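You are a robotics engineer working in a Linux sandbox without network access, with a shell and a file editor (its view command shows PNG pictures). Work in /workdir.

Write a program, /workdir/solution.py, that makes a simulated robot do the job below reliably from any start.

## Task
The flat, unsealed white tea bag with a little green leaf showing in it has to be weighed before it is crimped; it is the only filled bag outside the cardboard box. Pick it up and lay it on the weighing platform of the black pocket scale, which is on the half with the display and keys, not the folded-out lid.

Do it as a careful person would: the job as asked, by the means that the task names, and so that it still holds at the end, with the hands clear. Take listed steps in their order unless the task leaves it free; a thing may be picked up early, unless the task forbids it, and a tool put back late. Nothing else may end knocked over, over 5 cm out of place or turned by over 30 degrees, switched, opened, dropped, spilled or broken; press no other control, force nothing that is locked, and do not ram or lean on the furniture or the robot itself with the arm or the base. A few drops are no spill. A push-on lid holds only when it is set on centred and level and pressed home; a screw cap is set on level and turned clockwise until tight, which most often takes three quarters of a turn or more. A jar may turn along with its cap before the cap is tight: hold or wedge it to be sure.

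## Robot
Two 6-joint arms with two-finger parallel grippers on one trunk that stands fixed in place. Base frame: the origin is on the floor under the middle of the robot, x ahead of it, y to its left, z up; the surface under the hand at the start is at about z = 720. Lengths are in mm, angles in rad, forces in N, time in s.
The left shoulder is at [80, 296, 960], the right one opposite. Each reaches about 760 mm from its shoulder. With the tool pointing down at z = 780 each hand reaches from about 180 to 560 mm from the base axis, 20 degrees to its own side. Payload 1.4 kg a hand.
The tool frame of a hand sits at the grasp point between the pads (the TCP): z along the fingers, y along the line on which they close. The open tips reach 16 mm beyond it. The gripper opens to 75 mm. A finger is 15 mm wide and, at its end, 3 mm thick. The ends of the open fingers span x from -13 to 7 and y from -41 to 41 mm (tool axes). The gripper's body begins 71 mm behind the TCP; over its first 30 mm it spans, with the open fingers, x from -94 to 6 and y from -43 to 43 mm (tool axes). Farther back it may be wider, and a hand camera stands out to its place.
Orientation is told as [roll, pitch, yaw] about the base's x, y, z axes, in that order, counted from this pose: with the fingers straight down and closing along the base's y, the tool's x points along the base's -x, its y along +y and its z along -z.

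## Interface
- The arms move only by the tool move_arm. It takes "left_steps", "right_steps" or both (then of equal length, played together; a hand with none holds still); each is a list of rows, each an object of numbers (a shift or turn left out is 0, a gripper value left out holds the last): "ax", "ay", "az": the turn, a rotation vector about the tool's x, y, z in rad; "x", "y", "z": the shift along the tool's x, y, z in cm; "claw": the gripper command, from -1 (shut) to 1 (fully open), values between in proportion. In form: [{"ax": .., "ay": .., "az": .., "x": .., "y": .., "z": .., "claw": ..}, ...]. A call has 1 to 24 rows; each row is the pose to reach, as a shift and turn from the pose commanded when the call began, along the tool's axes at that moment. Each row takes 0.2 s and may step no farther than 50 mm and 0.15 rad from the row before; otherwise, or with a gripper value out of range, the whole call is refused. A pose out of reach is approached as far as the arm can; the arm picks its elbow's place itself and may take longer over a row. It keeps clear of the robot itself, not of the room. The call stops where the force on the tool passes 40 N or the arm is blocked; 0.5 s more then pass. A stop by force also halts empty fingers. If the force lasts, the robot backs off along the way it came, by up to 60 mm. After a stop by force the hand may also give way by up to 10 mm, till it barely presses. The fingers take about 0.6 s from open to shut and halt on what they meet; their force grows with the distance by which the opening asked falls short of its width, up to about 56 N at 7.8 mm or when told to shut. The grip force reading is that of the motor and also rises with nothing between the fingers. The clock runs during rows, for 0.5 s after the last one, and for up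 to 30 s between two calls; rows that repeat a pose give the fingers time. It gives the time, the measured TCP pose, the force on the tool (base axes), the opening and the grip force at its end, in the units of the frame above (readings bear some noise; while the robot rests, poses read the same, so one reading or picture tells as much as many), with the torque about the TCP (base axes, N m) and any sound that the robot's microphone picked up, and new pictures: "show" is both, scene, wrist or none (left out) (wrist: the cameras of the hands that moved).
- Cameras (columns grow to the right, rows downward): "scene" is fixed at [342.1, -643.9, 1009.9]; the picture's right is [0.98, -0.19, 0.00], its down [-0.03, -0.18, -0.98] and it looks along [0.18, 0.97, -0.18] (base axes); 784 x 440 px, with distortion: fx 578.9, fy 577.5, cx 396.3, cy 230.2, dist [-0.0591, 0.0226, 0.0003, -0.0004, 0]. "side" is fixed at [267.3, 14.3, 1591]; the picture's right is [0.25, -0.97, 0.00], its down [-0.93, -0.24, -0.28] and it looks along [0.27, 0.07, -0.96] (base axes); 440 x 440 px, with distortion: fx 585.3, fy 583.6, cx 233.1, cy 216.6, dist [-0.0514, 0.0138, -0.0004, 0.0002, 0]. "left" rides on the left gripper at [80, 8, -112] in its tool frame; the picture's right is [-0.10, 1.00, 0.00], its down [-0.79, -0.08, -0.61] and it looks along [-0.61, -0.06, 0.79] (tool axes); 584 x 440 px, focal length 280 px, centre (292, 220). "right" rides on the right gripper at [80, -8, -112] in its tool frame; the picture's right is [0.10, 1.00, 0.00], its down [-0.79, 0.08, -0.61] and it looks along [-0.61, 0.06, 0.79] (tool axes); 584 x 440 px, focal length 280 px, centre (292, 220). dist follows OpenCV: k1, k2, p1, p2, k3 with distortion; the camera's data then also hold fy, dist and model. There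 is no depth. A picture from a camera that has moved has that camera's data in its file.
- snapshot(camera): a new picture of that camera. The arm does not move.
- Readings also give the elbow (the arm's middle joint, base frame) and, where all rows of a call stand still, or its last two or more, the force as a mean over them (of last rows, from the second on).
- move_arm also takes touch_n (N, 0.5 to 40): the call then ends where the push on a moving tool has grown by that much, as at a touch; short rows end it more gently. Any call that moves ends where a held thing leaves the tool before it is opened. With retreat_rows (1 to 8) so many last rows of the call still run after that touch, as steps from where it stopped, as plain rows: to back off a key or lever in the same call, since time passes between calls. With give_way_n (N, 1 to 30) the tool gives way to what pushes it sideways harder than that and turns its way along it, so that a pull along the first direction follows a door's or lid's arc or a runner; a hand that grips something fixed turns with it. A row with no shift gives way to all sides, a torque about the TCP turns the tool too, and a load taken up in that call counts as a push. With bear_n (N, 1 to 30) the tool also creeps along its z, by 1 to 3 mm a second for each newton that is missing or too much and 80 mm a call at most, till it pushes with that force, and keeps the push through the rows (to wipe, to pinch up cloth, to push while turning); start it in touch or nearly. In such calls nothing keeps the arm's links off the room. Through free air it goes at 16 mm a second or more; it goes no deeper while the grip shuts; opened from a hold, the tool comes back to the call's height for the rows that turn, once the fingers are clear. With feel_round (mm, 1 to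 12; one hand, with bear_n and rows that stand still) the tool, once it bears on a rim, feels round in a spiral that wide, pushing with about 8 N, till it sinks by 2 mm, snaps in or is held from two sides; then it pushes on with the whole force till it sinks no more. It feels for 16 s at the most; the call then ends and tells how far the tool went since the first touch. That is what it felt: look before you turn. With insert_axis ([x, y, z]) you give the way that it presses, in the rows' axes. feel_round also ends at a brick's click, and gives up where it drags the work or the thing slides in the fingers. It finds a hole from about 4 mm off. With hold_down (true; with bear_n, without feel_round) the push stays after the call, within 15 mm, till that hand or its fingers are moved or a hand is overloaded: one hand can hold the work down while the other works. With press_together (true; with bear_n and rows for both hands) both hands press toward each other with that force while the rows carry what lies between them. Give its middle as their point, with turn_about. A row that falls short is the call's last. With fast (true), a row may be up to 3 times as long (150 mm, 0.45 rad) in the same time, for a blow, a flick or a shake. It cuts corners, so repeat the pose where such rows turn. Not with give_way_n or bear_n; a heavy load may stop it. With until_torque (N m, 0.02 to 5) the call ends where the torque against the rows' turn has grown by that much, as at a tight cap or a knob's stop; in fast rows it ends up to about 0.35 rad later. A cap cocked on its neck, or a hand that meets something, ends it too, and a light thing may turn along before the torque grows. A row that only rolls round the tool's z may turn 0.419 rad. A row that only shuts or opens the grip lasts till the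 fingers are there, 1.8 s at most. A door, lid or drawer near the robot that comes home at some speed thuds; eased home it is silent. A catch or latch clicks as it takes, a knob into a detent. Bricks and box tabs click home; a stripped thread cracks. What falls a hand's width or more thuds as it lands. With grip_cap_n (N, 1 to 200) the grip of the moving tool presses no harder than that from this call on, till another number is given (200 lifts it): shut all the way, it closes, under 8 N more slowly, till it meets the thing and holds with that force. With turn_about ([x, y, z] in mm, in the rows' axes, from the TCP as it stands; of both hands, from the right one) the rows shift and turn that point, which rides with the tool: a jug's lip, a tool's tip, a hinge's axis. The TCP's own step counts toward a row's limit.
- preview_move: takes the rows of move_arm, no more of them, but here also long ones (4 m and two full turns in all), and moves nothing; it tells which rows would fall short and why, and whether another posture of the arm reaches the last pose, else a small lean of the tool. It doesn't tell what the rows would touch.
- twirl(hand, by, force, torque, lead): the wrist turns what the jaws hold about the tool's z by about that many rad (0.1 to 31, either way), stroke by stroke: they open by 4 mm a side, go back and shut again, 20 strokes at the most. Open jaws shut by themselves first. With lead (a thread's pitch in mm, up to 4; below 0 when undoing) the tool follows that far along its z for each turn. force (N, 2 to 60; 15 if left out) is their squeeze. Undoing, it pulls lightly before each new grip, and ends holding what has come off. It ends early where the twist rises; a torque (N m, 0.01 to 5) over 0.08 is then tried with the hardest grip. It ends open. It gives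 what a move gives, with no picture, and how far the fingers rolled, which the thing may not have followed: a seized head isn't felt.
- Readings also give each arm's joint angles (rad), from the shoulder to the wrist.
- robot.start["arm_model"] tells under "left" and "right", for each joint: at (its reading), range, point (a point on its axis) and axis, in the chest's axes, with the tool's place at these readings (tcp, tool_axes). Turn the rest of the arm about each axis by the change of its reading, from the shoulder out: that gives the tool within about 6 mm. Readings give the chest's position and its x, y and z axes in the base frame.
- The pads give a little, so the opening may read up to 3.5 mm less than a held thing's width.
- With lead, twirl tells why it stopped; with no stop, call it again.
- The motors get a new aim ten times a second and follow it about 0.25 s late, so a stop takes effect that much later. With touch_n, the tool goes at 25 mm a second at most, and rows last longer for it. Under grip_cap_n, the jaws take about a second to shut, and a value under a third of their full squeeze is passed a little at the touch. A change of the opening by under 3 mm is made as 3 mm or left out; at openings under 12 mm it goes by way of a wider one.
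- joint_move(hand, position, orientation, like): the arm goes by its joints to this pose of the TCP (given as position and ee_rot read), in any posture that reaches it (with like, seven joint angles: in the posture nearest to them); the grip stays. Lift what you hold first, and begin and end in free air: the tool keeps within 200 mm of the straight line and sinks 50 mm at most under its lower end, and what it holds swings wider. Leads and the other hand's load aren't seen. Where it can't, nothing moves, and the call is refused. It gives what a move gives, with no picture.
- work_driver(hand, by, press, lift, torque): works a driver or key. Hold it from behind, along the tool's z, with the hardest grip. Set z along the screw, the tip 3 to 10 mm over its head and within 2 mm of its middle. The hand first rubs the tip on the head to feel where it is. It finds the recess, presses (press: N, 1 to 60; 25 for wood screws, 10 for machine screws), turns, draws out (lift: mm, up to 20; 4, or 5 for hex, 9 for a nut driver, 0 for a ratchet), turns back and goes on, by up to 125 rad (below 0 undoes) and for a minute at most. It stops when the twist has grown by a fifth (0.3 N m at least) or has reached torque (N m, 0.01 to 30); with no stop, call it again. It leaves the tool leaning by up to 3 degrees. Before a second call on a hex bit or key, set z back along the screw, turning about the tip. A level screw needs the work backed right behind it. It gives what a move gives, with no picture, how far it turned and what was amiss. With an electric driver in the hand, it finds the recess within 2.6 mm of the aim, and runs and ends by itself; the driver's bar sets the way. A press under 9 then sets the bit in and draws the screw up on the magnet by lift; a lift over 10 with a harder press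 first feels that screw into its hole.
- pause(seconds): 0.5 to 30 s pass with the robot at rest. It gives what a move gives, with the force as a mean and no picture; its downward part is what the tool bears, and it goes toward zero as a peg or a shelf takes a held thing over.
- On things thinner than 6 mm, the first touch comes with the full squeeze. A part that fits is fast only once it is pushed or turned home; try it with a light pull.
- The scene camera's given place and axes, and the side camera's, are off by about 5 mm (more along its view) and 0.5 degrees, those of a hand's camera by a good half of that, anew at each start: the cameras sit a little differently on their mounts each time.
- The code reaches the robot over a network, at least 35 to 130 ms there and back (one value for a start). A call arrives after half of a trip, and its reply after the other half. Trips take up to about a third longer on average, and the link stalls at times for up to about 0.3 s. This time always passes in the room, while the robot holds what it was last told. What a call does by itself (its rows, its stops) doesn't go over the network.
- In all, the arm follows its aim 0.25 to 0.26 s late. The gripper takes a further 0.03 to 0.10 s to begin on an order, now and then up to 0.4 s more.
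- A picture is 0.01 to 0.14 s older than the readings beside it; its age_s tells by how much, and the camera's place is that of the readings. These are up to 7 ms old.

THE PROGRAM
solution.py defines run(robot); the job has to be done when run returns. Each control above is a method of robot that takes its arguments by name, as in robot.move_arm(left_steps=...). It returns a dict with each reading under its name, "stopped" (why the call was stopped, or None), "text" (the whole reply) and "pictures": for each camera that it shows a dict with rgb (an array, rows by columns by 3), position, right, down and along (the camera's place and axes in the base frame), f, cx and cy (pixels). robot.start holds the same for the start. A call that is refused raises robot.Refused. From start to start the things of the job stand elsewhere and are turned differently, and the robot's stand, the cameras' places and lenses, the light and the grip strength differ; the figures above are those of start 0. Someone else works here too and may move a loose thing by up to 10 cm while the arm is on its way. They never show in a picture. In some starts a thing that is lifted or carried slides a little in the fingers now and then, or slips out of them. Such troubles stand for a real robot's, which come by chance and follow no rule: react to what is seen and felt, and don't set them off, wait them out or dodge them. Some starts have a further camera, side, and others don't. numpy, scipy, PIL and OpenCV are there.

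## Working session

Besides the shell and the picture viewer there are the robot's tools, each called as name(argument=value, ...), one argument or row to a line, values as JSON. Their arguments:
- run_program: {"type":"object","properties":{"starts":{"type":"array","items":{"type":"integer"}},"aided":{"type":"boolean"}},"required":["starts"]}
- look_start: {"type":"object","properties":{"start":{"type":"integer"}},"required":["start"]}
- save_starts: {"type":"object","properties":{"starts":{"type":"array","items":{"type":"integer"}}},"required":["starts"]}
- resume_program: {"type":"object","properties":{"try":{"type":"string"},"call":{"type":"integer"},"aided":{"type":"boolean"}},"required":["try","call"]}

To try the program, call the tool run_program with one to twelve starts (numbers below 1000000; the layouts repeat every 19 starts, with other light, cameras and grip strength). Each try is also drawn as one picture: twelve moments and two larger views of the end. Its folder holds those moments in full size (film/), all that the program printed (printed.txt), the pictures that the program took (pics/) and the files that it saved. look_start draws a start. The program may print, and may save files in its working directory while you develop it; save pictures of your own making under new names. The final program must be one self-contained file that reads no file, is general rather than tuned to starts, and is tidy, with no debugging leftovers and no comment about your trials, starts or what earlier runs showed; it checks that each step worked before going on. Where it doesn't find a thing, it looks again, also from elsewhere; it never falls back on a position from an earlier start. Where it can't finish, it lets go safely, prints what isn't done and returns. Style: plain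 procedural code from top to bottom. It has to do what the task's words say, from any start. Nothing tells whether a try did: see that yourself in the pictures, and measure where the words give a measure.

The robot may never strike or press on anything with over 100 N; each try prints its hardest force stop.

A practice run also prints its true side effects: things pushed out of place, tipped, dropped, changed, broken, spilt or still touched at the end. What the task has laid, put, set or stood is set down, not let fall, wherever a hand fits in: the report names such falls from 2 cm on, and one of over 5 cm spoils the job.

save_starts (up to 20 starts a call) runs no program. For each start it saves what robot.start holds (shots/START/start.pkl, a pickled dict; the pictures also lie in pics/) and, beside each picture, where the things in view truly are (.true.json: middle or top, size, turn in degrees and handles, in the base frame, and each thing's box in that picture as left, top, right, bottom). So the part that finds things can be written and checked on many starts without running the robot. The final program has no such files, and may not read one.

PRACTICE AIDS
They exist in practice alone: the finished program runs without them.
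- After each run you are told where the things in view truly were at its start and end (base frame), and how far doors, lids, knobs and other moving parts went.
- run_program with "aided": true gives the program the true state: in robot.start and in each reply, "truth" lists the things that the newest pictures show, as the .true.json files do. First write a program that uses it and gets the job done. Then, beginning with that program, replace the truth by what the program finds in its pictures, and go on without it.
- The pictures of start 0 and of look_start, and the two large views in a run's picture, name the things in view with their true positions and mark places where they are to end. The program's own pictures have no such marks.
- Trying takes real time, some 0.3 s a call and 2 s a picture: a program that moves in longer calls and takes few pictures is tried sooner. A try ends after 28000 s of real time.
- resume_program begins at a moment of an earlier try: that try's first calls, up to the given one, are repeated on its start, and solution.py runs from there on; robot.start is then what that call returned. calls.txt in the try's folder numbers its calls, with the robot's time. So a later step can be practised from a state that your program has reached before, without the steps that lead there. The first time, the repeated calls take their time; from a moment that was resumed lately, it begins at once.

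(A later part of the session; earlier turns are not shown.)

run_program(
  starts=[19,21,25,26,27,28,29,31,39,41],
  aided=true,
)

```text
start 19: the program ran to its end; ended at 84 s after 43 calls; force stops 0; side effects: none; picture: runs/012_start19/film.png
truly, at the start (base frame, mm): unsealed tea bag middle [499.0, 163.0, 725.0], its own corners [[521.0, 203.0, 726.0], [467.0, 196.0, 726.0], [477.0, 126.0, 725.0], [531.0, 134.0, 725.0]], 100% lying open; scale platform top [636.0, -46.0, 740.0], turned 178.0 degrees; dried leaf middle [486.0, 88.0, 724.0], turned 8.0 degrees; dried leaf middle [474.0, 76.0, 724.0], turned 45.0 degrees; crimping iron jaw middle [501.0, 7.0, 735.0], turned to 16.0 degrees (shut 16.0, open 0.0); crimping iron switch middle [538.0, -31.0, 747.0], slid to 7.0 (shut 0.0, open 7.0); mini crimping iron middle [532.0, -12.0, 735.0], turned 93.0 degrees; scale lid middle [577.0, -30.0, 739.0], turned to 179.5 degrees (shut 0.0, open 180.0); leaf sack middle [627.0, -307.0, 908.0], turned -90.0 degrees; scale tare key middle [620.0, -8.0, 737.0], slid to -0.0 (shut 0.0, open 2.0); scale power key middle [621.0, 3.0, 737.0], slid to -0.0 (shut 0.0, open 2.0); plastic plate middle [665.0, 160.0, 734.0], turned -90.0 degrees; pocket scale middle [638.0, -33.0, 732.0], turned 178.0 degrees; dried leaf middle [621.0, 404.0, 724.0], turned -28.0 degrees; dry stalk middle [647.0, -141.0, 724.0], turned -90.0 degrees; plastic spoon middle [669.0, 126.0, 730.0], turned 71.0 degrees
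truly, at the end (base frame, mm): unsealed tea bag middle [633.0, -51.0, 744.0], its own corners [[667.0, -28.0, 741.0], [614.0, -15.0, 741.0], [601.0, -73.0, 746.0], [654.0, -82.0, 740.0]], 89% lying open; scale platform top [636.0, -46.0, 740.0], turned 178.0 degrees; crimping iron jaw middle [501.0, 7.0, 735.0], turned to 16.0 degrees (shut 16.0, open 0.0); crimping iron switch middle [538.0, -31.0, 747.0], slid to 7.0 (shut 0.0, open 7.0); mini crimping iron middle [532.0, -12.0, 735.0], turned 93.0 degrees; dried leaf middle [474.0, 76.0, 724.0], turned 45.0 degrees; scale lid middle [578.0, -30.0, 739.0], turned to 180.0 degrees (shut 0.0, open 180.0); dried leaf middle [486.0, 88.0, 724.0], turned 8.0 degrees; scale tare key middle [620.0, -7.0, 737.0], slid to -0.0 (shut 0.0, open 2.0); scale power key middle [621.0, 4.0, 737.0], slid to -0.0 (shut 0.0, open 2.0); pocket scale middle [638.0, -33.0, 732.0], turned 178.0 degrees; dry stalk middle [647.0, -141.0, 724.0], turned -90.0 degrees; plastic spoon middle [669.0, 126.0, 730.0], turned 71.0 degrees; plastic plate middle [665.0, 160.0, 734.0], turned -90.0 degrees; leaf sack middle [627.0, -307.0, 908.0], turned -90.0 degrees; dried leaf middle [621.0, 404.0, 724.0], turned -28.0 degrees
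truly, parts that move: crimping iron jaw turns from 16 (shut) to 0 (open) degrees: 16 at the start, 16 to 16 on the way, 16 at the end; crimping iron switch slides from 0 (shut) to 7 (open) mm: 7 at the start, 7 to 7 on the way, 7 at the end; scale lid turns from 0 (shut) to 180 (open) degrees: 179.5 at the start, 179.5 to 180 on the way, 180 at the end; scale tare key slides from 0 (shut) to 2 (open) mm: -0 at the start, -0 to -0 on the way, -0 at the end; scale power key slides from 0 (shut) to 2 (open) mm: -0 at the start, -0 to -0 on the way, -0 at the end
pinch 18 [508.5 159.6 722.3] flat True cost -19.3 1.3
off [-1.7 -5.6  4. ] fit 0.94 cost -4.6
The tea bag lies on the weighing platform.

start 21: the program ran to its end; ended at 73 s after 40 calls; force stops 0; side effects: none; picture: runs/012_start21/film.png
truly, at the start (base frame, mm): unsealed tea bag middle [499.0, 113.0, 725.0], its own corners [[521.0, 153.0, 726.0], [467.0, 146.0, 726.0], [477.0, 76.0, 725.0], [531.0, 84.0, 725.0]], 100% lying open; scale platform top [653.0, -89.0, 740.0], turned -100.0 degrees; dried leaf middle [486.0, 38.0, 724.0], turned 8.0 degrees; dried leaf middle [474.0, 26.0, 724.0], turned 45.0 degrees; crimping iron jaw middle [501.0, -43.0, 735.0], turned to 16.0 degrees (shut 16.0, open 0.0); crimping iron switch middle [539.0, -81.0, 747.0], slid to 7.0 (shut 0.0, open 7.0); mini crimping iron middle [532.0, -62.0, 735.0], turned 93.0 degrees; dried leaf middle [545.0, 348.0, 724.0], turned 15.0 degrees; scale power key middle [602.0, -98.0, 737.0], slid to -0.0 (shut 0.0, open 2.0); plastic plate middle [665.0, 110.0, 734.0], turned -90.0 degrees; scale tare key middle [613.0, -100.0, 737.0], slid to -0.0 (shut 0.0, open 2.0); plastic spoon middle [669.0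, 76.0, 730.0], turned 71.0 degrees; scale lid middle [630.0, -145.0, 739.0], turned to 180.0 degrees (shut 0.0, open 180.0); dried leaf middle [621.0, 354.0, 724.0], turned -28.0 degrees; pocket scale middle [640.0, -85.0, 732.0], turned -100.0 degrees; leaf sack middle [627.0, -357.0, 908.0], turned -90.0 degrees
truly, at the end (base frame, mm): unsealed tea bag middle [653.0, -92.0, 743.0], its own corners [[689.0, -80.0, 741.0], [642.0, -52.0, 741.0], [620.0, -115.0, 745.0], [668.0, -121.0, 755.0]], 87% lying open; scale platform top [653.0, -89.0, 740.0], turned -100.0 degrees; crimping iron jaw middle [501.0, -43.0, 735.0], turned to 16.0 degrees (shut 16.0, open 0.0); dried leaf middle [474.0, 26.0, 724.0], turned 45.0 degrees; crimping iron switch middle [539.0, -81.0, 747.0], slid to 7.0 (shut 0.0, open 7.0); mini crimping iron middle [532.0, -62.0, 735.0], turned 93.0 degrees; dried leaf middle [486.0, 38.0, 724.0], turned 8.0 degrees; scale power key middle [602.0, -98.0, 737.0], slid to -0.0 (shut 0.0, open 2.0); scale tare key middle [613.0, -100.0, 737.0], slid to -0.0 (shut 0.0, open 2.0); pocket scale middle [640.0, -85.0, 732.0], turned -100.0 degrees; scale lid middle [630.0, -145.0, 739.0], turned to 180.0 degrees (shut 0.0, open 180.0); dried leaf middle [545.0, 348.0, 724.0], turned 15.0 degrees; plastic spoon middle [669.0, 76.0, 730.0], turned 71.0 degrees; plastic plate middle [665.0, 110.0, 734.0], turned -90.0 degrees; dry stalk middle [647.0, -191.0, 724.0], turned -90.0 degrees; dried leaf middle [601.0, 428.0, 724.0], turned -55.0 degrees
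truly, parts that move: crimping iron jaw turns from 16 (shut) to 0 (open) degrees: 16 at the start, 16 to 16 on the way, 16 at the end; crimping iron switch slides from 0 (shut) to 7 (open) mm: 7 at the start, 7 to 7 on the way, 7 at the end; scale power key slides from 0 (shut) to 2 (open) mm: -0 at the start, -0 to -0 on the way, -0 at the end; scale tare key slides from 0 (shut) to 2 (open) mm: -0 at the start, -0 to -0 on the way, -0 at the end; scale lid turns from 0 (shut) to 180 (open) degrees: 180 at the start, 180 to 180 on the way, 180 at the end
pinch 18 [508.7 123.  727.7] flat True cost -19.3 1.6
off [-0.3 -2.7  4. ] fit 0.94 cost -4.9
The tea bag lies on the weighing platform.

start 25: the program ran to its end; ended at 82 s after 41 calls; force stops 0; side effects: none; picture: runs/012_start25/film.png
truly, at the start (base frame, mm): unsealed tea bag middle [499.0, 113.0, 725.0], its own corners [[521.0, 153.0, 726.0], [467.0, 146.0, 726.0], [477.0, 77.0, 725.0], [531.0, 84.0, 725.0]], 100% lying open; scale platform top [658.0, -105.0, 740.0], turned -153.0 degrees; dried leaf middle [474.0, 26.0, 724.0], turned 45.0 degrees; dried leaf middle [486.0, 38.0, 724.0], turned 8.0 degrees; crimping iron jaw middle [501.0, -43.0, 735.0], turned to 16.0 degrees (shut 16.0, open 0.0); mini crimping iron middle [532.0, -62.0, 735.0], turned 93.0 degrees; dried leaf middle [551.0, 294.0, 724.0], turned -15.0 degrees; plastic plate middle [665.0, 110.0, 734.0], turned -90.0 degrees; scale power key middle [621.0, -68.0, 737.0], slid to -0.0 (shut 0.0, open 2.0); plastic spoon middle [669.0, 76.0, 730.0], turned 71.0 degrees; scale tare key middle [626.0, -78.0, 737.0], slid to -0.0 (shut 0.0, open 2.0); scale lid middle [599.0, -119.0, 739.0], turned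 to 180.0 degrees (shut 0.0, open 180.0); dried leaf middle [621.0, 355.0, 724.0], turned -28.0 degrees
truly, at the end (base frame, mm): unsealed tea bag middle [662.0, -107.0, 743.0], its own corners [[684.0, -74.0, 741.0], [629.0, -83.0, 741.0], [643.0, -143.0, 744.0], [695.0, -125.0, 741.0]], 89% lying open; scale platform top [658.0, -105.0, 740.0], turned -153.0 degrees; crimping iron jaw middle [501.0, -43.0, 735.0], turned to 16.0 degrees (shut 16.0, open 0.0); dried leaf middle [474.0, 26.0, 724.0], turned 45.0 degrees; crimping iron switch middle [539.0, -81.0, 747.0], slid to 7.0 (shut 0.0, open 7.0); mini crimping iron middle [532.0, -62.0, 735.0], turned 93.0 degrees; dried leaf middle [486.0, 38.0, 724.0], turned 8.0 degrees; scale lid middle [599.0, -119.0, 739.0], turned to 180.0 degrees (shut 0.0, open 180.0); scale power key middle [621.0, -68.0, 737.0], slid to -0.0 (shut 0.0, open 2.0); scale tare key middle [626.0, -78.0, 737.0], slid to -0.0 (shut 0.0, open 2.0); pocket scale middle [654.0, -92.0, 732.0], turned -153.0 degrees; dried leaf middle [551.0, 294.0, 724.0], turned -15.0 degrees; plastic spoon middle [669.0, 76.0, 730.0], turned 71.0 degrees; plastic plate middle [665.0, 110.0, 734.0], turned -90.0 degrees; dried leaf middle [621.0, 355.0, 724.0], turned -28.0 degrees; leaf sack middle [627.0, -357.0, 908.0], turned -90.0 degrees
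truly, parts that move: crimping iron jaw turns from 16 (shut) to 0 (open) degrees: 16 at the start, 16 to 16 on the way, 16 at the end; scale power key slides from 0 (shut) to 2 (open) mm: -0 at the start, -0 to -0 on the way, -0 at the end; scale tare key slides from 0 (shut) to 2 (open) mm: -0 at the start, -0 to -0 on the way, -0 at the end; scale lid turns from 0 (shut) to 180 (open) degrees: 180 at the start, 180 to 180 on the way, 180 at the end; crimping iron switch slides from 0 (shut) to 7 (open) mm: 7 at the start, 7 to 7 on the way, 7 at the end
pinch 18 [503.8 126.9 731. ] flat True cost -19.1 1.6
off [ 2.6 -1.   4. ] fit 1.00 cost -3.5
The tea bag lies on the weighing platform.

start 26: the program ran to its end; ended at 77 s after 41 calls; force stops 0; side effects: none; picture: runs/012_start26/film.png
truly, at the start (base frame, mm): unsealed tea bag middle [499.0, 163.0, 725.0], its own corners [[521.0, 203.0, 726.0], [467.0, 196.0, 726.0], [477.0, 126.0, 725.0], [531.0, 134.0, 725.0]], 100% lying open; scale platform top [630.0, -66.0, 740.0], turned -107.0 degrees; crimping iron switch middle [539.0, -31.0, 747.0], slid to 7.0 (shut 0.0, open 7.0); crimping iron jaw middle [501.0, 7.0, 735.0], turned to 16.0 degrees (shut 16.0, open 0.0); mini crimping iron middle [532.0, -12.0, 735.0], turned 93.0 degrees; scale power key middle [578.0, -68.0, 737.0], slid to -0.0 (shut 0.0, open 2.0); scale tare key middle [588.0, -71.0, 737.0], slid to -0.0 (shut 0.0, open 2.0); scale lid middle [600.0, -119.0, 739.0], turned to 180.0 degrees (shut 0.0, open 180.0); dried leaf middle [474.0, 76.0, 724.0], turned 45.0 degrees; dried leaf middle [486.0, 88.0, 724.0], turned 8.0 degrees; leaf sack middle [627.0, -307.0, 908.0], turned -90.0 degrees; pocket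 scale middle [617.0, -60.0, 732.0], turned -107.0 degrees; crimping iron cord middle [552.0, -440.0, 729.0]; plastic plate middle [665.0, 160.0, 734.0], turned -90.0 degrees; plastic spoon middle [669.0, 126.0, 730.0], turned 71.0 degrees
truly, at the end (base frame, mm): unsealed tea bag middle [625.0, -63.0, 742.0], its own corners [[659.0, -42.0, 740.0], [607.0, -28.0, 741.0], [593.0, -87.0, 742.0], [647.0, -94.0, 741.0]], 88% lying open; scale platform top [630.0, -66.0, 740.0], turned -107.0 degrees; crimping iron jaw middle [501.0, 7.0, 735.0], turned to 16.0 degrees (shut 16.0, open 0.0); crimping iron switch middle [539.0, -31.0, 747.0], slid to 7.0 (shut 0.0, open 7.0); mini crimping iron middle [532.0, -12.0, 735.0], turned 93.0 degrees; dried leaf middle [474.0, 76.0, 724.0], turned 45.0 degrees; scale power key middle [578.0, -68.0, 737.0], slid to -0.0 (shut 0.0, open 2.0); dried leaf middle [486.0, 88.0, 724.0], turned 8.0 degrees; scale tare key middle [588.0, -71.0, 737.0], slid to -0.0 (shut 0.0, open 2.0); scale lid middle [600.0, -119.0, 739.0], turned to 180.0 degrees (shut 0.0, open 180.0); pocket scale middle [617.0, -60.0, 732.0], turned -107.0 degrees; plastic spoon middle [669.0, 126.0, 730.0], turned 71.0 degrees; leaf sack middle [627.0, -307.0, 908.0], turned -90.0 degrees; plastic plate middle [665.0, 160.0, 734.0], turned -90.0 degrees; dried leaf middle [621.0, 404.0, 724.0], turned -28.0 degrees; filter bag pack middle [859.0, -20.0, 739.0], turned -85.0 degrees
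truly, parts that move: crimping iron switch slides from 0 (shut) to 7 (open) mm: 7 at the start, 7 to 7 on the way, 7 at the end; crimping iron jaw turns from 16 (shut) to 0 (open) degrees: 16 at the start, 16 to 16 on the way, 16 at the end; scale power key slides from 0 (shut) to 2 (open) mm: -0 at the start, -0 to -0 on the way, -0 at the end; scale tare key slides from 0 (shut) to 2 (open) mm: -0 at the start, -0 to -0 on the way, -0 at the end; scale lid turns from 0 (shut) to 180 (open) degrees: 180 at the start, 180 to 180 on the way, 180 at the end
pinch 18 [499.3 178.6 731.2] flat True cost -19.3 1.5
off [-6.3  2.6  4. ] fit 0.94 cost -5.7
The tea bag lies on the weighing platform.

start 27: the program ran to its end; ended at 85 s after 42 calls; force stops 0; side effects: none; picture: runs/012_start27/film.png
truly, at the start (base frame, mm): unsealed tea bag middle [499.0, 113.0, 725.0], its own corners [[521.0, 153.0, 726.0], [467.0, 146.0, 726.0], [477.0, 76.0, 725.0], [531.0, 84.0, 725.0]], 100% lying open; scale platform top [649.0, -111.0, 740.0], turned -82.0 degrees; dried leaf middle [474.0, 26.0, 724.0], turned 45.0 degrees; dried leaf middle [486.0, 38.0, 724.0], turned 8.0 degrees; crimping iron jaw middle [501.0, -43.0, 735.0], turned to 16.0 degrees (shut 16.0, open 0.0); mini crimping iron middle [532.0, -62.0, 735.0], turned 93.0 degrees; scale power key middle [603.0, -135.0, 737.0], slid to -0.0 (shut 0.0, open 2.0); leaf sack middle [627.0, -357.0, 908.0], turned -90.0 degrees; scale tare key middle [614.0, -133.0, 737.0], slid to -0.0 (shut 0.0, open 2.0); plastic plate middle [665.0, 110.0, 734.0], turned -90.0 degrees; plastic spoon middle [669.0, 76.0, 730.0], turned 71.0 degrees; scale lid middle [644.0, -171.0, 739.0], turned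 to 180.0 degrees (shut 0.0, open 180.0); pocket scale middle [636.0, -111.0, 732.0], turned -82.0 degrees
truly, at the end (base frame, mm): unsealed tea bag middle [645.0, -115.0, 743.0], its own corners [[667.0, -81.0, 742.0], [614.0, -92.0, 741.0], [621.0, -147.0, 742.0], [675.0, -139.0, 742.0]], 88% lying open; scale platform top [650.0, -111.0, 740.0], turned -82.0 degrees; crimping iron jaw middle [501.0, -43.0, 735.0], turned to 16.0 degrees (shut 16.0, open 0.0); dried leaf middle [474.0, 26.0, 724.0], turned 45.0 degrees; crimping iron switch middle [539.0, -81.0, 747.0], slid to 7.0 (shut 0.0, open 7.0); mini crimping iron middle [532.0, -62.0, 735.0], turned 93.0 degrees; dried leaf middle [486.0, 38.0, 724.0], turned 8.0 degrees; scale power key middle [603.0, -135.0, 737.0], slid to -0.0 (shut 0.0, open 2.0); scale tare key middle [614.0, -133.0, 737.0], slid to -0.0 (shut 0.0, open 2.0); pocket scale middle [636.0, -111.0, 732.0], turned -82.0 degrees; scale lid middle [645.0, -171.0, 739.0], turned to 180.0 degrees (shut 0.0, open 180.0); plastic spoon middle [669.0, 76.0, 730.0], turned 71.0 degrees; plastic plate middle [665.0, 110.0, 734.0], turned -90.0 degrees; dried leaf middle [621.0, 354.0, 724.0], turned -28.0 degrees; leaf sack middle [627.0, -357.0, 908.0], turned -90.0 degrees; dried leaf middle [818.0, -22.0, 724.0], turned -125.0 degrees
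truly, parts that move: crimping iron jaw turns from 16 (shut) to 0 (open) degrees: 16 at the start, 16 to 16 on the way, 16 at the end; scale power key slides from 0 (shut) to 2 (open) mm: -0 at the start, -0 to -0 on the way, -0 at the end; scale tare key slides from 0 (shut) to 2 (open) mm: -0 at the start, -0 to -0 on the way, -0 at the end; scale lid turns from 0 (shut) to 180 (open) degrees: 180 at the start, 180 to 180 on the way, 180 at the end; crimping iron switch slides from 0 (shut) to 7 (open) mm: 7 at the start, 7 to 7 on the way, 7 at the end
pinch 18 [497.4 118.7 727.3] flat True cost -19.1 2.0
off [-5.7 -3.4  4. ] fit 0.94 cost -3.7
The tea bag lies on the weighing platform.

start 28: the program ran to its end; ended at 80 s after 41 calls; force stops 0; side effects: none; picture: runs/012_start28/film.png
truly, at the start (base frame, mm): unsealed tea bag middle [499.0, 113.0, 725.0], its own corners [[521.0, 153.0, 726.0], [467.0, 146.0, 726.0], [477.0, 76.0, 725.0], [531.0, 84.0, 725.0]], 100% lying open; scale platform top [596.0, -82.0, 740.0], turned 0.0 degrees; crimping iron switch middle [539.0, -81.0, 747.0], slid to 7.0 (shut 0.0, open 7.0); crimping iron jaw middle [501.0, -43.0, 735.0], turned to 16.0 degrees (shut 16.0, open 0.0); mini crimping iron middle [532.0, -62.0, 735.0], turned 93.0 degrees; dried leaf middle [474.0, 26.0, 724.0], turned 45.0 degrees; dried leaf middle [486.0, 38.0, 724.0], turned 8.0 degrees; pocket scale middle [594.0, -95.0, 732.0], turned 0.0 degrees; scale power key middle [613.0, -130.0, 737.0], slid to -0.0 (shut 0.0, open 2.0); scale tare key middle [613.0, -119.0, 737.0], slid to -0.0 (shut 0.0, open 2.0); leaf sack middle [627.0, -357.0, 908.0], turned -90.0 degrees; scale lid middle [655.0, -95.0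, 739.0], turned to 180.0 degrees (shut 0.0, open 180.0); dry stalk middle [647.0, -191.0, 724.0], turned -90.0 degrees; crimping iron cord middle [552.0, -490.0, 729.0]; plastic plate middle [665.0, 110.0, 734.0], turned -90.0 degrees
truly, at the end (base frame, mm): unsealed tea bag middle [594.0, -76.0, 743.0], its own corners [[626.0, -50.0, 741.0], [572.0, -41.0, 741.0], [565.0, -103.0, 744.0], [619.0, -103.0, 741.0]], 90% lying open; scale platform top [596.0, -82.0, 740.0], turned 0.0 degrees; crimping iron jaw middle [501.0, -43.0, 735.0], turned to 16.0 degrees (shut 16.0, open 0.0); dried leaf middle [474.0, 26.0, 724.0], turned 45.0 degrees; crimping iron switch middle [539.0, -81.0, 747.0], slid to 7.0 (shut 0.0, open 7.0); mini crimping iron middle [532.0, -62.0, 735.0], turned 93.0 degrees; dried leaf middle [486.0, 38.0, 724.0], turned 8.0 degrees; pocket scale middle [594.0, -95.0, 732.0], turned 0.0 degrees; scale tare key middle [613.0, -119.0, 737.0], slid to -0.0 (shut 0.0, open 2.0); scale power key middle [613.0, -130.0, 737.0], slid to -0.0 (shut 0.0, open 2.0); scale lid middle [655.0, -95.0, 739.0], turned to 180.0 degrees (shut 0.0, open 180.0); plastic spoon middle [669.0, 76.0, 730.0], turned 71.0 degrees; plastic plate middle [665.0, 110.0, 734.0], turned -90.0 degrees; dry stalk middle [647.0, -191.0, 724.0], turned -90.0 degrees; dried leaf middle [601.0, 428.0, 724.0], turned -55.0 degrees; dried leaf middle [621.0, 354.0, 724.0], turned -28.0 degrees
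truly, parts that move: crimping iron switch slides from 0 (shut) to 7 (open) mm: 7 at the start, 7 to 7 on the way, 7 at the end; crimping iron jaw turns from 16 (shut) to 0 (open) degrees: 16 at the start, 16 to 16 on the way, 16 at the end; scale power key slides from 0 (shut) to 2 (open) mm: -0 at the start, -0 to -0 on the way, -0 at the end; scale tare key slides from 0 (shut) to 2 (open) mm: -0 at the start, -0 to -0 on the way, -0 at the end; scale lid turns from 0 (shut) to 180 (open) degrees: 180 at the start, 180 to 180 on the way, 180 at the end
pinch 18 [509.3 123.2 727. ] flat True cost -19.2 1.4
off [0.8 5.7 4. ] fit 0.82 cost -3.7
The tea bag lies on the weighing platform.

start 29: the program ran to its end; ended at 78 s after 40 calls; force stops 0; side effects: none; picture: runs/012_start29/film.png
truly, at the start (base frame, mm): unsealed tea bag middle [499.0, 163.0, 725.0], its own corners [[521.0, 203.0, 726.0], [467.0, 196.0, 726.0], [477.0, 126.0, 725.0], [531.0, 134.0, 725.0]], 100% lying open; scale platform top [654.0, -48.0, 740.0], turned -105.0 degrees; dried leaf middle [474.0, 76.0, 724.0], turned 45.0 degrees; dried leaf middle [486.0, 88.0, 724.0], turned 8.0 degrees; crimping iron jaw middle [501.0, 7.0, 735.0], turned to 16.0 degrees (shut 16.0, open 0.0); mini crimping iron middle [532.0, -12.0, 735.0], turned 93.0 degrees; dried leaf middle [552.0, 344.0, 724.0], turned -15.0 degrees; scale power key middle [602.0, -51.0, 737.0], slid to -0.0 (shut 0.0, open 2.0); scale tare key middle [613.0, -54.0, 737.0], slid to -0.0 (shut 0.0, open 2.0); scale lid middle [626.0, -101.0, 739.0], turned to 180.0 degrees (shut 0.0, open 180.0); dried leaf middle [545.0, 398.0, 724.0], turned 15.0 degrees; leaf sack middle [627.0, -307.0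, 908.0], turned -90.0 degrees; pocket scale middle [641.0, -42.0, 732.0], turned -105.0 degrees; plastic plate middle [665.0, 160.0, 734.0], turned -90.0 degrees; plastic spoon middle [669.0, 126.0, 730.0], turned 71.0 degrees; dried leaf middle [621.0, 404.0, 724.0], turned -28.0 degrees
truly, at the end (base frame, mm): unsealed tea bag middle [654.0, -47.0, 743.0], its own corners [[690.0, -30.0, 742.0], [639.0, -10.0, 741.0], [619.0, -69.0, 744.0], [673.0, -78.0, 742.0]], 89% lying open; scale platform top [654.0, -48.0, 740.0], turned -105.0 degrees; crimping iron jaw middle [501.0, 7.0, 735.0], turned to 16.0 degrees (shut 16.0, open 0.0); crimping iron switch middle [539.0, -31.0, 747.0], slid to 7.0 (shut 0.0, open 7.0); mini crimping iron middle [532.0, -12.0, 735.0], turned 93.0 degrees; dried leaf middle [474.0, 76.0, 724.0], turned 45.0 degrees; dried leaf middle [486.0, 88.0, 724.0], turned 8.0 degrees; scale power key middle [602.0, -51.0, 737.0], slid to -0.0 (shut 0.0, open 2.0); scale tare key middle [613.0, -54.0, 737.0], slid to -0.0 (shut 0.0, open 2.0); scale lid middle [626.0, -101.0, 739.0], turned to 180.0 degrees (shut 0.0, open 180.0); pocket scale middle [641.0, -42.0, 732.0], turned -105.0 degrees; dried leaf middle [552.0, 344.0, 724.0], turned -15.0 degrees; dried leaf middle [545.0, 398.0, 724.0], turned 15.0 degrees; plastic spoon middle [669.0, 126.0, 730.0], turned 71.0 degrees; leaf sack middle [627.0, -307.0, 908.0], turned -90.0 degrees; plastic plate middle [665.0, 160.0, 734.0], turned -90.0 degrees
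truly, parts that move: crimping iron jaw turns from 16 (shut) to 0 (open) degrees: 16 at the start, 16 to 16 on the way, 16 at the end; scale power key slides from 0 (shut) to 2 (open) mm: -0 at the start, -0 to -0 on the way, -0 at the end; scale tare key slides from 0 (shut) to 2 (open) mm: -0 at the start, -0 to -0 on the way, -0 at the end; scale lid turns from 0 (shut) to 180 (open) degrees: 180 at the start, 180 to 180 on the way, 180 at the end; crimping iron switch slides from 0 (shut) to 7 (open) mm: 7 at the start, 7 to 7 on the way, 7 at the end
pinch 18 [505.3 180.3 734.5] flat True cost -19.1 1.4
off [-2.3  0.7  4. ] fit 0.93 cost -4.8
The tea bag lies on the weighing platform.

start 31: the program ran to its end; ended at 81 s after 41 calls; force stops 0; side effects: none; picture: runs/012_start31/film.png
truly, at the start (base frame, mm): unsealed tea bag middle [549.0, 113.0, 725.0], its own corners [[571.0, 153.0, 726.0], [517.0, 146.0, 726.0], [527.0, 76.0, 725.0], [581.0, 84.0, 725.0]], 100% lying open; scale platform top [673.0, -91.0, 740.0], turned -30.0 degrees; dried leaf middle [524.0, 26.0, 724.0], turned 45.0 degrees; dried leaf middle [536.0, 38.0, 724.0], turned 8.0 degrees; crimping iron jaw middle [551.0, -43.0, 735.0], turned to 16.0 degrees (shut 16.0, open 0.0); dried leaf middle [602.0, 294.0, 724.0], turned -15.0 degrees; mini crimping iron middle [582.0, -62.0, 735.0], turned 93.0 degrees; scale power key middle [663.0, -142.0, 737.0], slid to -0.0 (shut 0.0, open 2.0); scale tare key middle [668.0, -132.0, 737.0], slid to -0.0 (shut 0.0, open 2.0); pocket scale middle [664.0, -102.0, 732.0], turned -30.0 degrees; dried leaf middle [671.0, 354.0, 724.0], turned -28.0 degrees; plastic plate middle [715.0, 110.0, 734.0], turned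 -90.0 degrees; leaf sack middle [677.0, -357.0, 908.0], turned -90.0 degrees; plastic spoon middle [719.0, 76.0, 730.0], turned 71.0 degrees
truly, at the end (base frame, mm): unsealed tea bag middle [668.0, -91.0, 743.0], its own corners [[703.0, -69.0, 741.0], [650.0, -55.0, 742.0], [635.0, -111.0, 742.0], [688.0, -122.0, 742.0]], 88% lying open; scale platform top [673.0, -91.0, 740.0], turned -30.0 degrees; crimping iron jaw middle [551.0, -43.0, 735.0], turned to 16.0 degrees (shut 16.0, open 0.0); dried leaf middle [524.0, 26.0, 724.0], turned 45.0 degrees; dried leaf middle [536.0, 38.0, 724.0], turned 8.0 degrees; crimping iron switch middle [589.0, -81.0, 747.0], slid to 7.0 (shut 0.0, open 7.0); mini crimping iron middle [582.0, -62.0, 735.0], turned 93.0 degrees; pocket scale middle [664.0, -102.0, 732.0], turned -30.0 degrees; scale power key middle [663.0, -142.0, 737.0], slid to -0.0 (shut 0.0, open 2.0); scale tare key middle [668.0, -132.0, 737.0], slid to -0.0 (shut 0.0, open 2.0); scale lid middle [717.0, -132.0, 739.0], turned to 180.0 degrees (shut 0.0, open 180.0); dried leaf middle [602.0, 294.0, 724.0], turned -15.0 degrees; plastic spoon middle [719.0, 76.0, 730.0], turned 71.0 degrees; plastic plate middle [715.0, 110.0, 734.0], turned -90.0 degrees; dried leaf middle [671.0, 354.0, 724.0], turned -28.0 degrees; leaf sack middle [677.0, -357.0, 908.0], turned -90.0 degrees
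truly, parts that move: crimping iron jaw turns from 16 (shut) to 0 (open) degrees: 16 at the start, 16 to 16 on the way, 16 at the end; scale power key slides from 0 (shut) to 2 (open) mm: -0 at the start, -0 to -0 on the way, -0 at the end; scale tare key slides from 0 (shut) to 2 (open) mm: -0 at the start, -0 to -0 on the way, -0 at the end; scale lid turns from 0 (shut) to 180 (open) degrees: 180 at the start, 180 to 180 on the way, 180 at the end; crimping iron switch slides from 0 (shut) to 7 (open) mm: 7 at the start, 7 to 7 on the way, 7 at the end
pinch 18 [561.2 113.  728.9] flat True cost -18.3 1.6
off [-7.5  0.3  4. ] fit 0.91 cost -3.2
The tea bag lies on the weighing platform.

start 39: the program ran to its end; ended at 82 s after 42 calls; force stops 0; side effects: none; picture: runs/012_start39/film.png
truly, at the start (base frame, mm): unsealed tea bag middle [499.0, 163.0, 725.0], its own corners [[521.0, 203.0, 726.0], [467.0, 196.0, 726.0], [477.0, 127.0, 725.0], [531.0, 134.0, 725.0]], 100% lying open; scale platform top [629.0, -59.0, 740.0], turned 84.0 degrees; dried leaf middle [474.0, 76.0, 724.0], turned 45.0 degrees; dried leaf middle [486.0, 88.0, 724.0], turned 8.0 degrees; crimping iron jaw middle [501.0, 7.0, 735.0], turned to 16.0 degrees (shut 16.0, open 0.0); dried leaf middle [551.0, 344.0, 724.0], turned -15.0 degrees; mini crimping iron middle [532.0, -12.0, 735.0], turned 93.0 degrees; dried leaf middle [545.0, 398.0, 724.0], turned 15.0 degrees; plastic plate middle [665.0, 160.0, 734.0], turned -90.0 degrees; plastic spoon middle [669.0, 126.0, 730.0], turned 71.0 degrees; scale lid middle [648.0, -1.0, 739.0], turned to 180.0 degrees (shut 0.0, open 180.0); dried leaf middle [621.0, 405.0, 724.0], turned -28.0 degrees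; pocket scale middle [642.0, -62.0, 732.0], turned 84.0 degrees; scale tare key middle [668.0, -46.0, 737.0], slid to -0.0 (shut 0.0, open 2.0); scale power key middle [679.0, -47.0, 737.0], slid to -0.0 (shut 0.0, open 2.0)
truly, at the end (base frame, mm): unsealed tea bag middle [628.0, -67.0, 743.0], its own corners [[661.0, -44.0, 741.0], [608.0, -29.0, 741.0], [599.0, -97.0, 745.0], [654.0, -93.0, 741.0]], 93% lying open; scale platform top [629.0, -59.0, 740.0], turned 84.0 degrees; crimping iron jaw middle [501.0, 7.0, 735.0], turned to 16.0 degrees (shut 16.0, open 0.0); crimping iron switch middle [539.0, -31.0, 747.0], slid to 7.0 (shut 0.0, open 7.0); mini crimping iron middle [532.0, -12.0, 735.0], turned 93.0 degrees; dried leaf middle [474.0, 76.0, 724.0], turned 45.0 degrees; dried leaf middle [486.0, 88.0, 724.0], turned 8.0 degrees; pocket scale middle [642.0, -62.0, 732.0], turned 84.0 degrees; scale lid middle [648.0, -1.0, 739.0], turned to 180.0 degrees (shut 0.0, open 180.0); scale tare key middle [668.0, -46.0, 737.0], slid to -0.0 (shut 0.0, open 2.0); scale power key middle [679.0, -47.0, 737.0], slid to -0.0 (shut 0.0, open 2.0); dry stalk middle [647.0, -141.0, 724.0], turned -90.0 degrees; dried leaf middle [551.0, 344.0, 724.0], turned -15.0 degrees; dried leaf middle [545.0, 398.0, 724.0], turned 15.0 degrees; plastic spoon middle [669.0, 126.0, 730.0], turned 71.0 degrees; plastic plate middle [665.0, 160.0, 734.0], turned -90.0 degrees
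truly, parts that move: crimping iron jaw turns from 16 (shut) to 0 (open) degrees: 16 at the start, 16 to 16 on the way, 16 at the end; scale lid turns from 0 (shut) to 180 (open) degrees: 180 at the start, 180 to 180 on the way, 180 at the end; scale tare key slides from 0 (shut) to 2 (open) mm: -0 at the start, -0 to -0 on the way, -0 at the end; scale power key slides from 0 (shut) to 2 (open) mm: -0 at the start, -0 to -0 on the way, -0 at the end; crimping iron switch slides from 0 (shut) to 7 (open) mm: 7 at the start, 7 to 7 on the way, 7 at the end
pinch 18 [512.3 170.1 730.1] flat True cost -19.2 1.4
off [-2.8 -7.7  4. ] fit 0.78 cost -8.5
The tea bag lies on the weighing platform.

start 41: the program ran to its end; ended at 82 s after 44 calls; force stops 0; side effects: none; picture: runs/012_start41/film.png
truly, at the start (base frame, mm): unsealed tea bag middle [499.0, 163.0, 725.0], its own corners [[521.0, 203.0, 726.0], [467.0, 196.0, 726.0], [477.0, 126.0, 725.0], [531.0, 134.0, 725.0]], 100% lying open; scale platform top [645.0, -47.0, 740.0], turned -102.0 degrees; dried leaf middle [486.0, 88.0, 724.0], turned 8.0 degrees; dried leaf middle [474.0, 76.0, 724.0], turned 45.0 degrees; crimping iron jaw middle [501.0, 7.0, 735.0], turned to 16.0 degrees (shut 16.0, open 0.0); mini crimping iron middle [532.0, -12.0, 735.0], turned 93.0 degrees; dried leaf middle [552.0, 344.0, 724.0], turned -15.0 degrees; dried leaf middle [545.0, 398.0, 724.0], turned 15.0 degrees; scale power key middle [594.0, -53.0, 737.0], slid to -0.0 (shut 0.0, open 2.0); scale tare key middle [604.0, -56.0, 737.0], slid to -0.0 (shut 0.0, open 2.0); scale lid middle [620.0, -102.0, 739.0], turned to 180.0 degrees (shut 0.0, open 180.0); leaf sack middle [627.0, -307.0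, 908.0], turned -90.0 degrees; pocket scale middle [632.0, -42.0, 732.0], turned -102.0 degrees; plastic plate middle [665.0, 160.0, 734.0], turned -90.0 degrees; dried leaf middle [621.0, 404.0, 724.0], turned -28.0 degrees; plastic spoon middle [669.0, 126.0, 730.0], turned 71.0 degrees
truly, at the end (base frame, mm): unsealed tea bag middle [641.0, -45.0, 743.0], its own corners [[679.0, -35.0, 741.0], [634.0, -4.0, 740.0], [605.0, -63.0, 743.0], [657.0, -79.0, 741.0]], 92% lying open; scale platform top [645.0, -47.0, 740.0], turned -102.0 degrees; crimping iron jaw middle [501.0, 7.0, 735.0], turned to 16.0 degrees (shut 16.0, open 0.0); crimping iron switch middle [539.0, -31.0, 747.0], slid to 7.0 (shut 0.0, open 7.0); mini crimping iron middle [532.0, -12.0, 735.0], turned 93.0 degrees; dried leaf middle [474.0, 76.0, 724.0], turned 45.0 degrees; dried leaf middle [486.0, 88.0, 724.0], turned 8.0 degrees; scale power key middle [594.0, -53.0, 737.0], slid to -0.0 (shut 0.0, open 2.0); scale tare key middle [604.0, -56.0, 737.0], slid to -0.0 (shut 0.0, open 2.0); scale lid middle [620.0, -102.0, 739.0], turned to 180.0 degrees (shut 0.0, open 180.0); pocket scale middle [632.0, -42.0, 732.0], turned -102.0 degrees; dried leaf middle [552.0, 344.0, 724.0], turned -15.0 degrees; dried leaf middle [545.0, 398.0, 724.0], turned 15.0 degrees; plastic spoon middle [669.0, 126.0, 730.0], turned 71.0 degrees; plastic plate middle [665.0, 160.0, 734.0], turned -90.0 degrees; leaf sack middle [627.0, -307.0, 908.0], turned -90.0 degrees
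truly, parts that move: crimping iron jaw turns from 16 (shut) to 0 (open) degrees: 16 at the start, 16 to 16 on the way, 16 at the end; scale power key slides from 0 (shut) to 2 (open) mm: -0 at the start, -0 to -0 on the way, -0 at the end; scale tare key slides from 0 (shut) to 2 (open) mm: -0 at the start, -0 to -0 on the way, -0 at the end; scale lid turns from 0 (shut) to 180 (open) degrees: 180 at the start, 180 to 180 on the way, 180 at the end; crimping iron switch slides from 0 (shut) to 7 (open) mm: 7 at the start, 7 to 7 on the way, 7 at the end
pinch 18 [514.6 157.8 724.1] flat True cost -19.3 1.6
off [-7.   2.1  4. ] fit 0.93 cost -7.3
The tea bag lies on the weighing platform.
```

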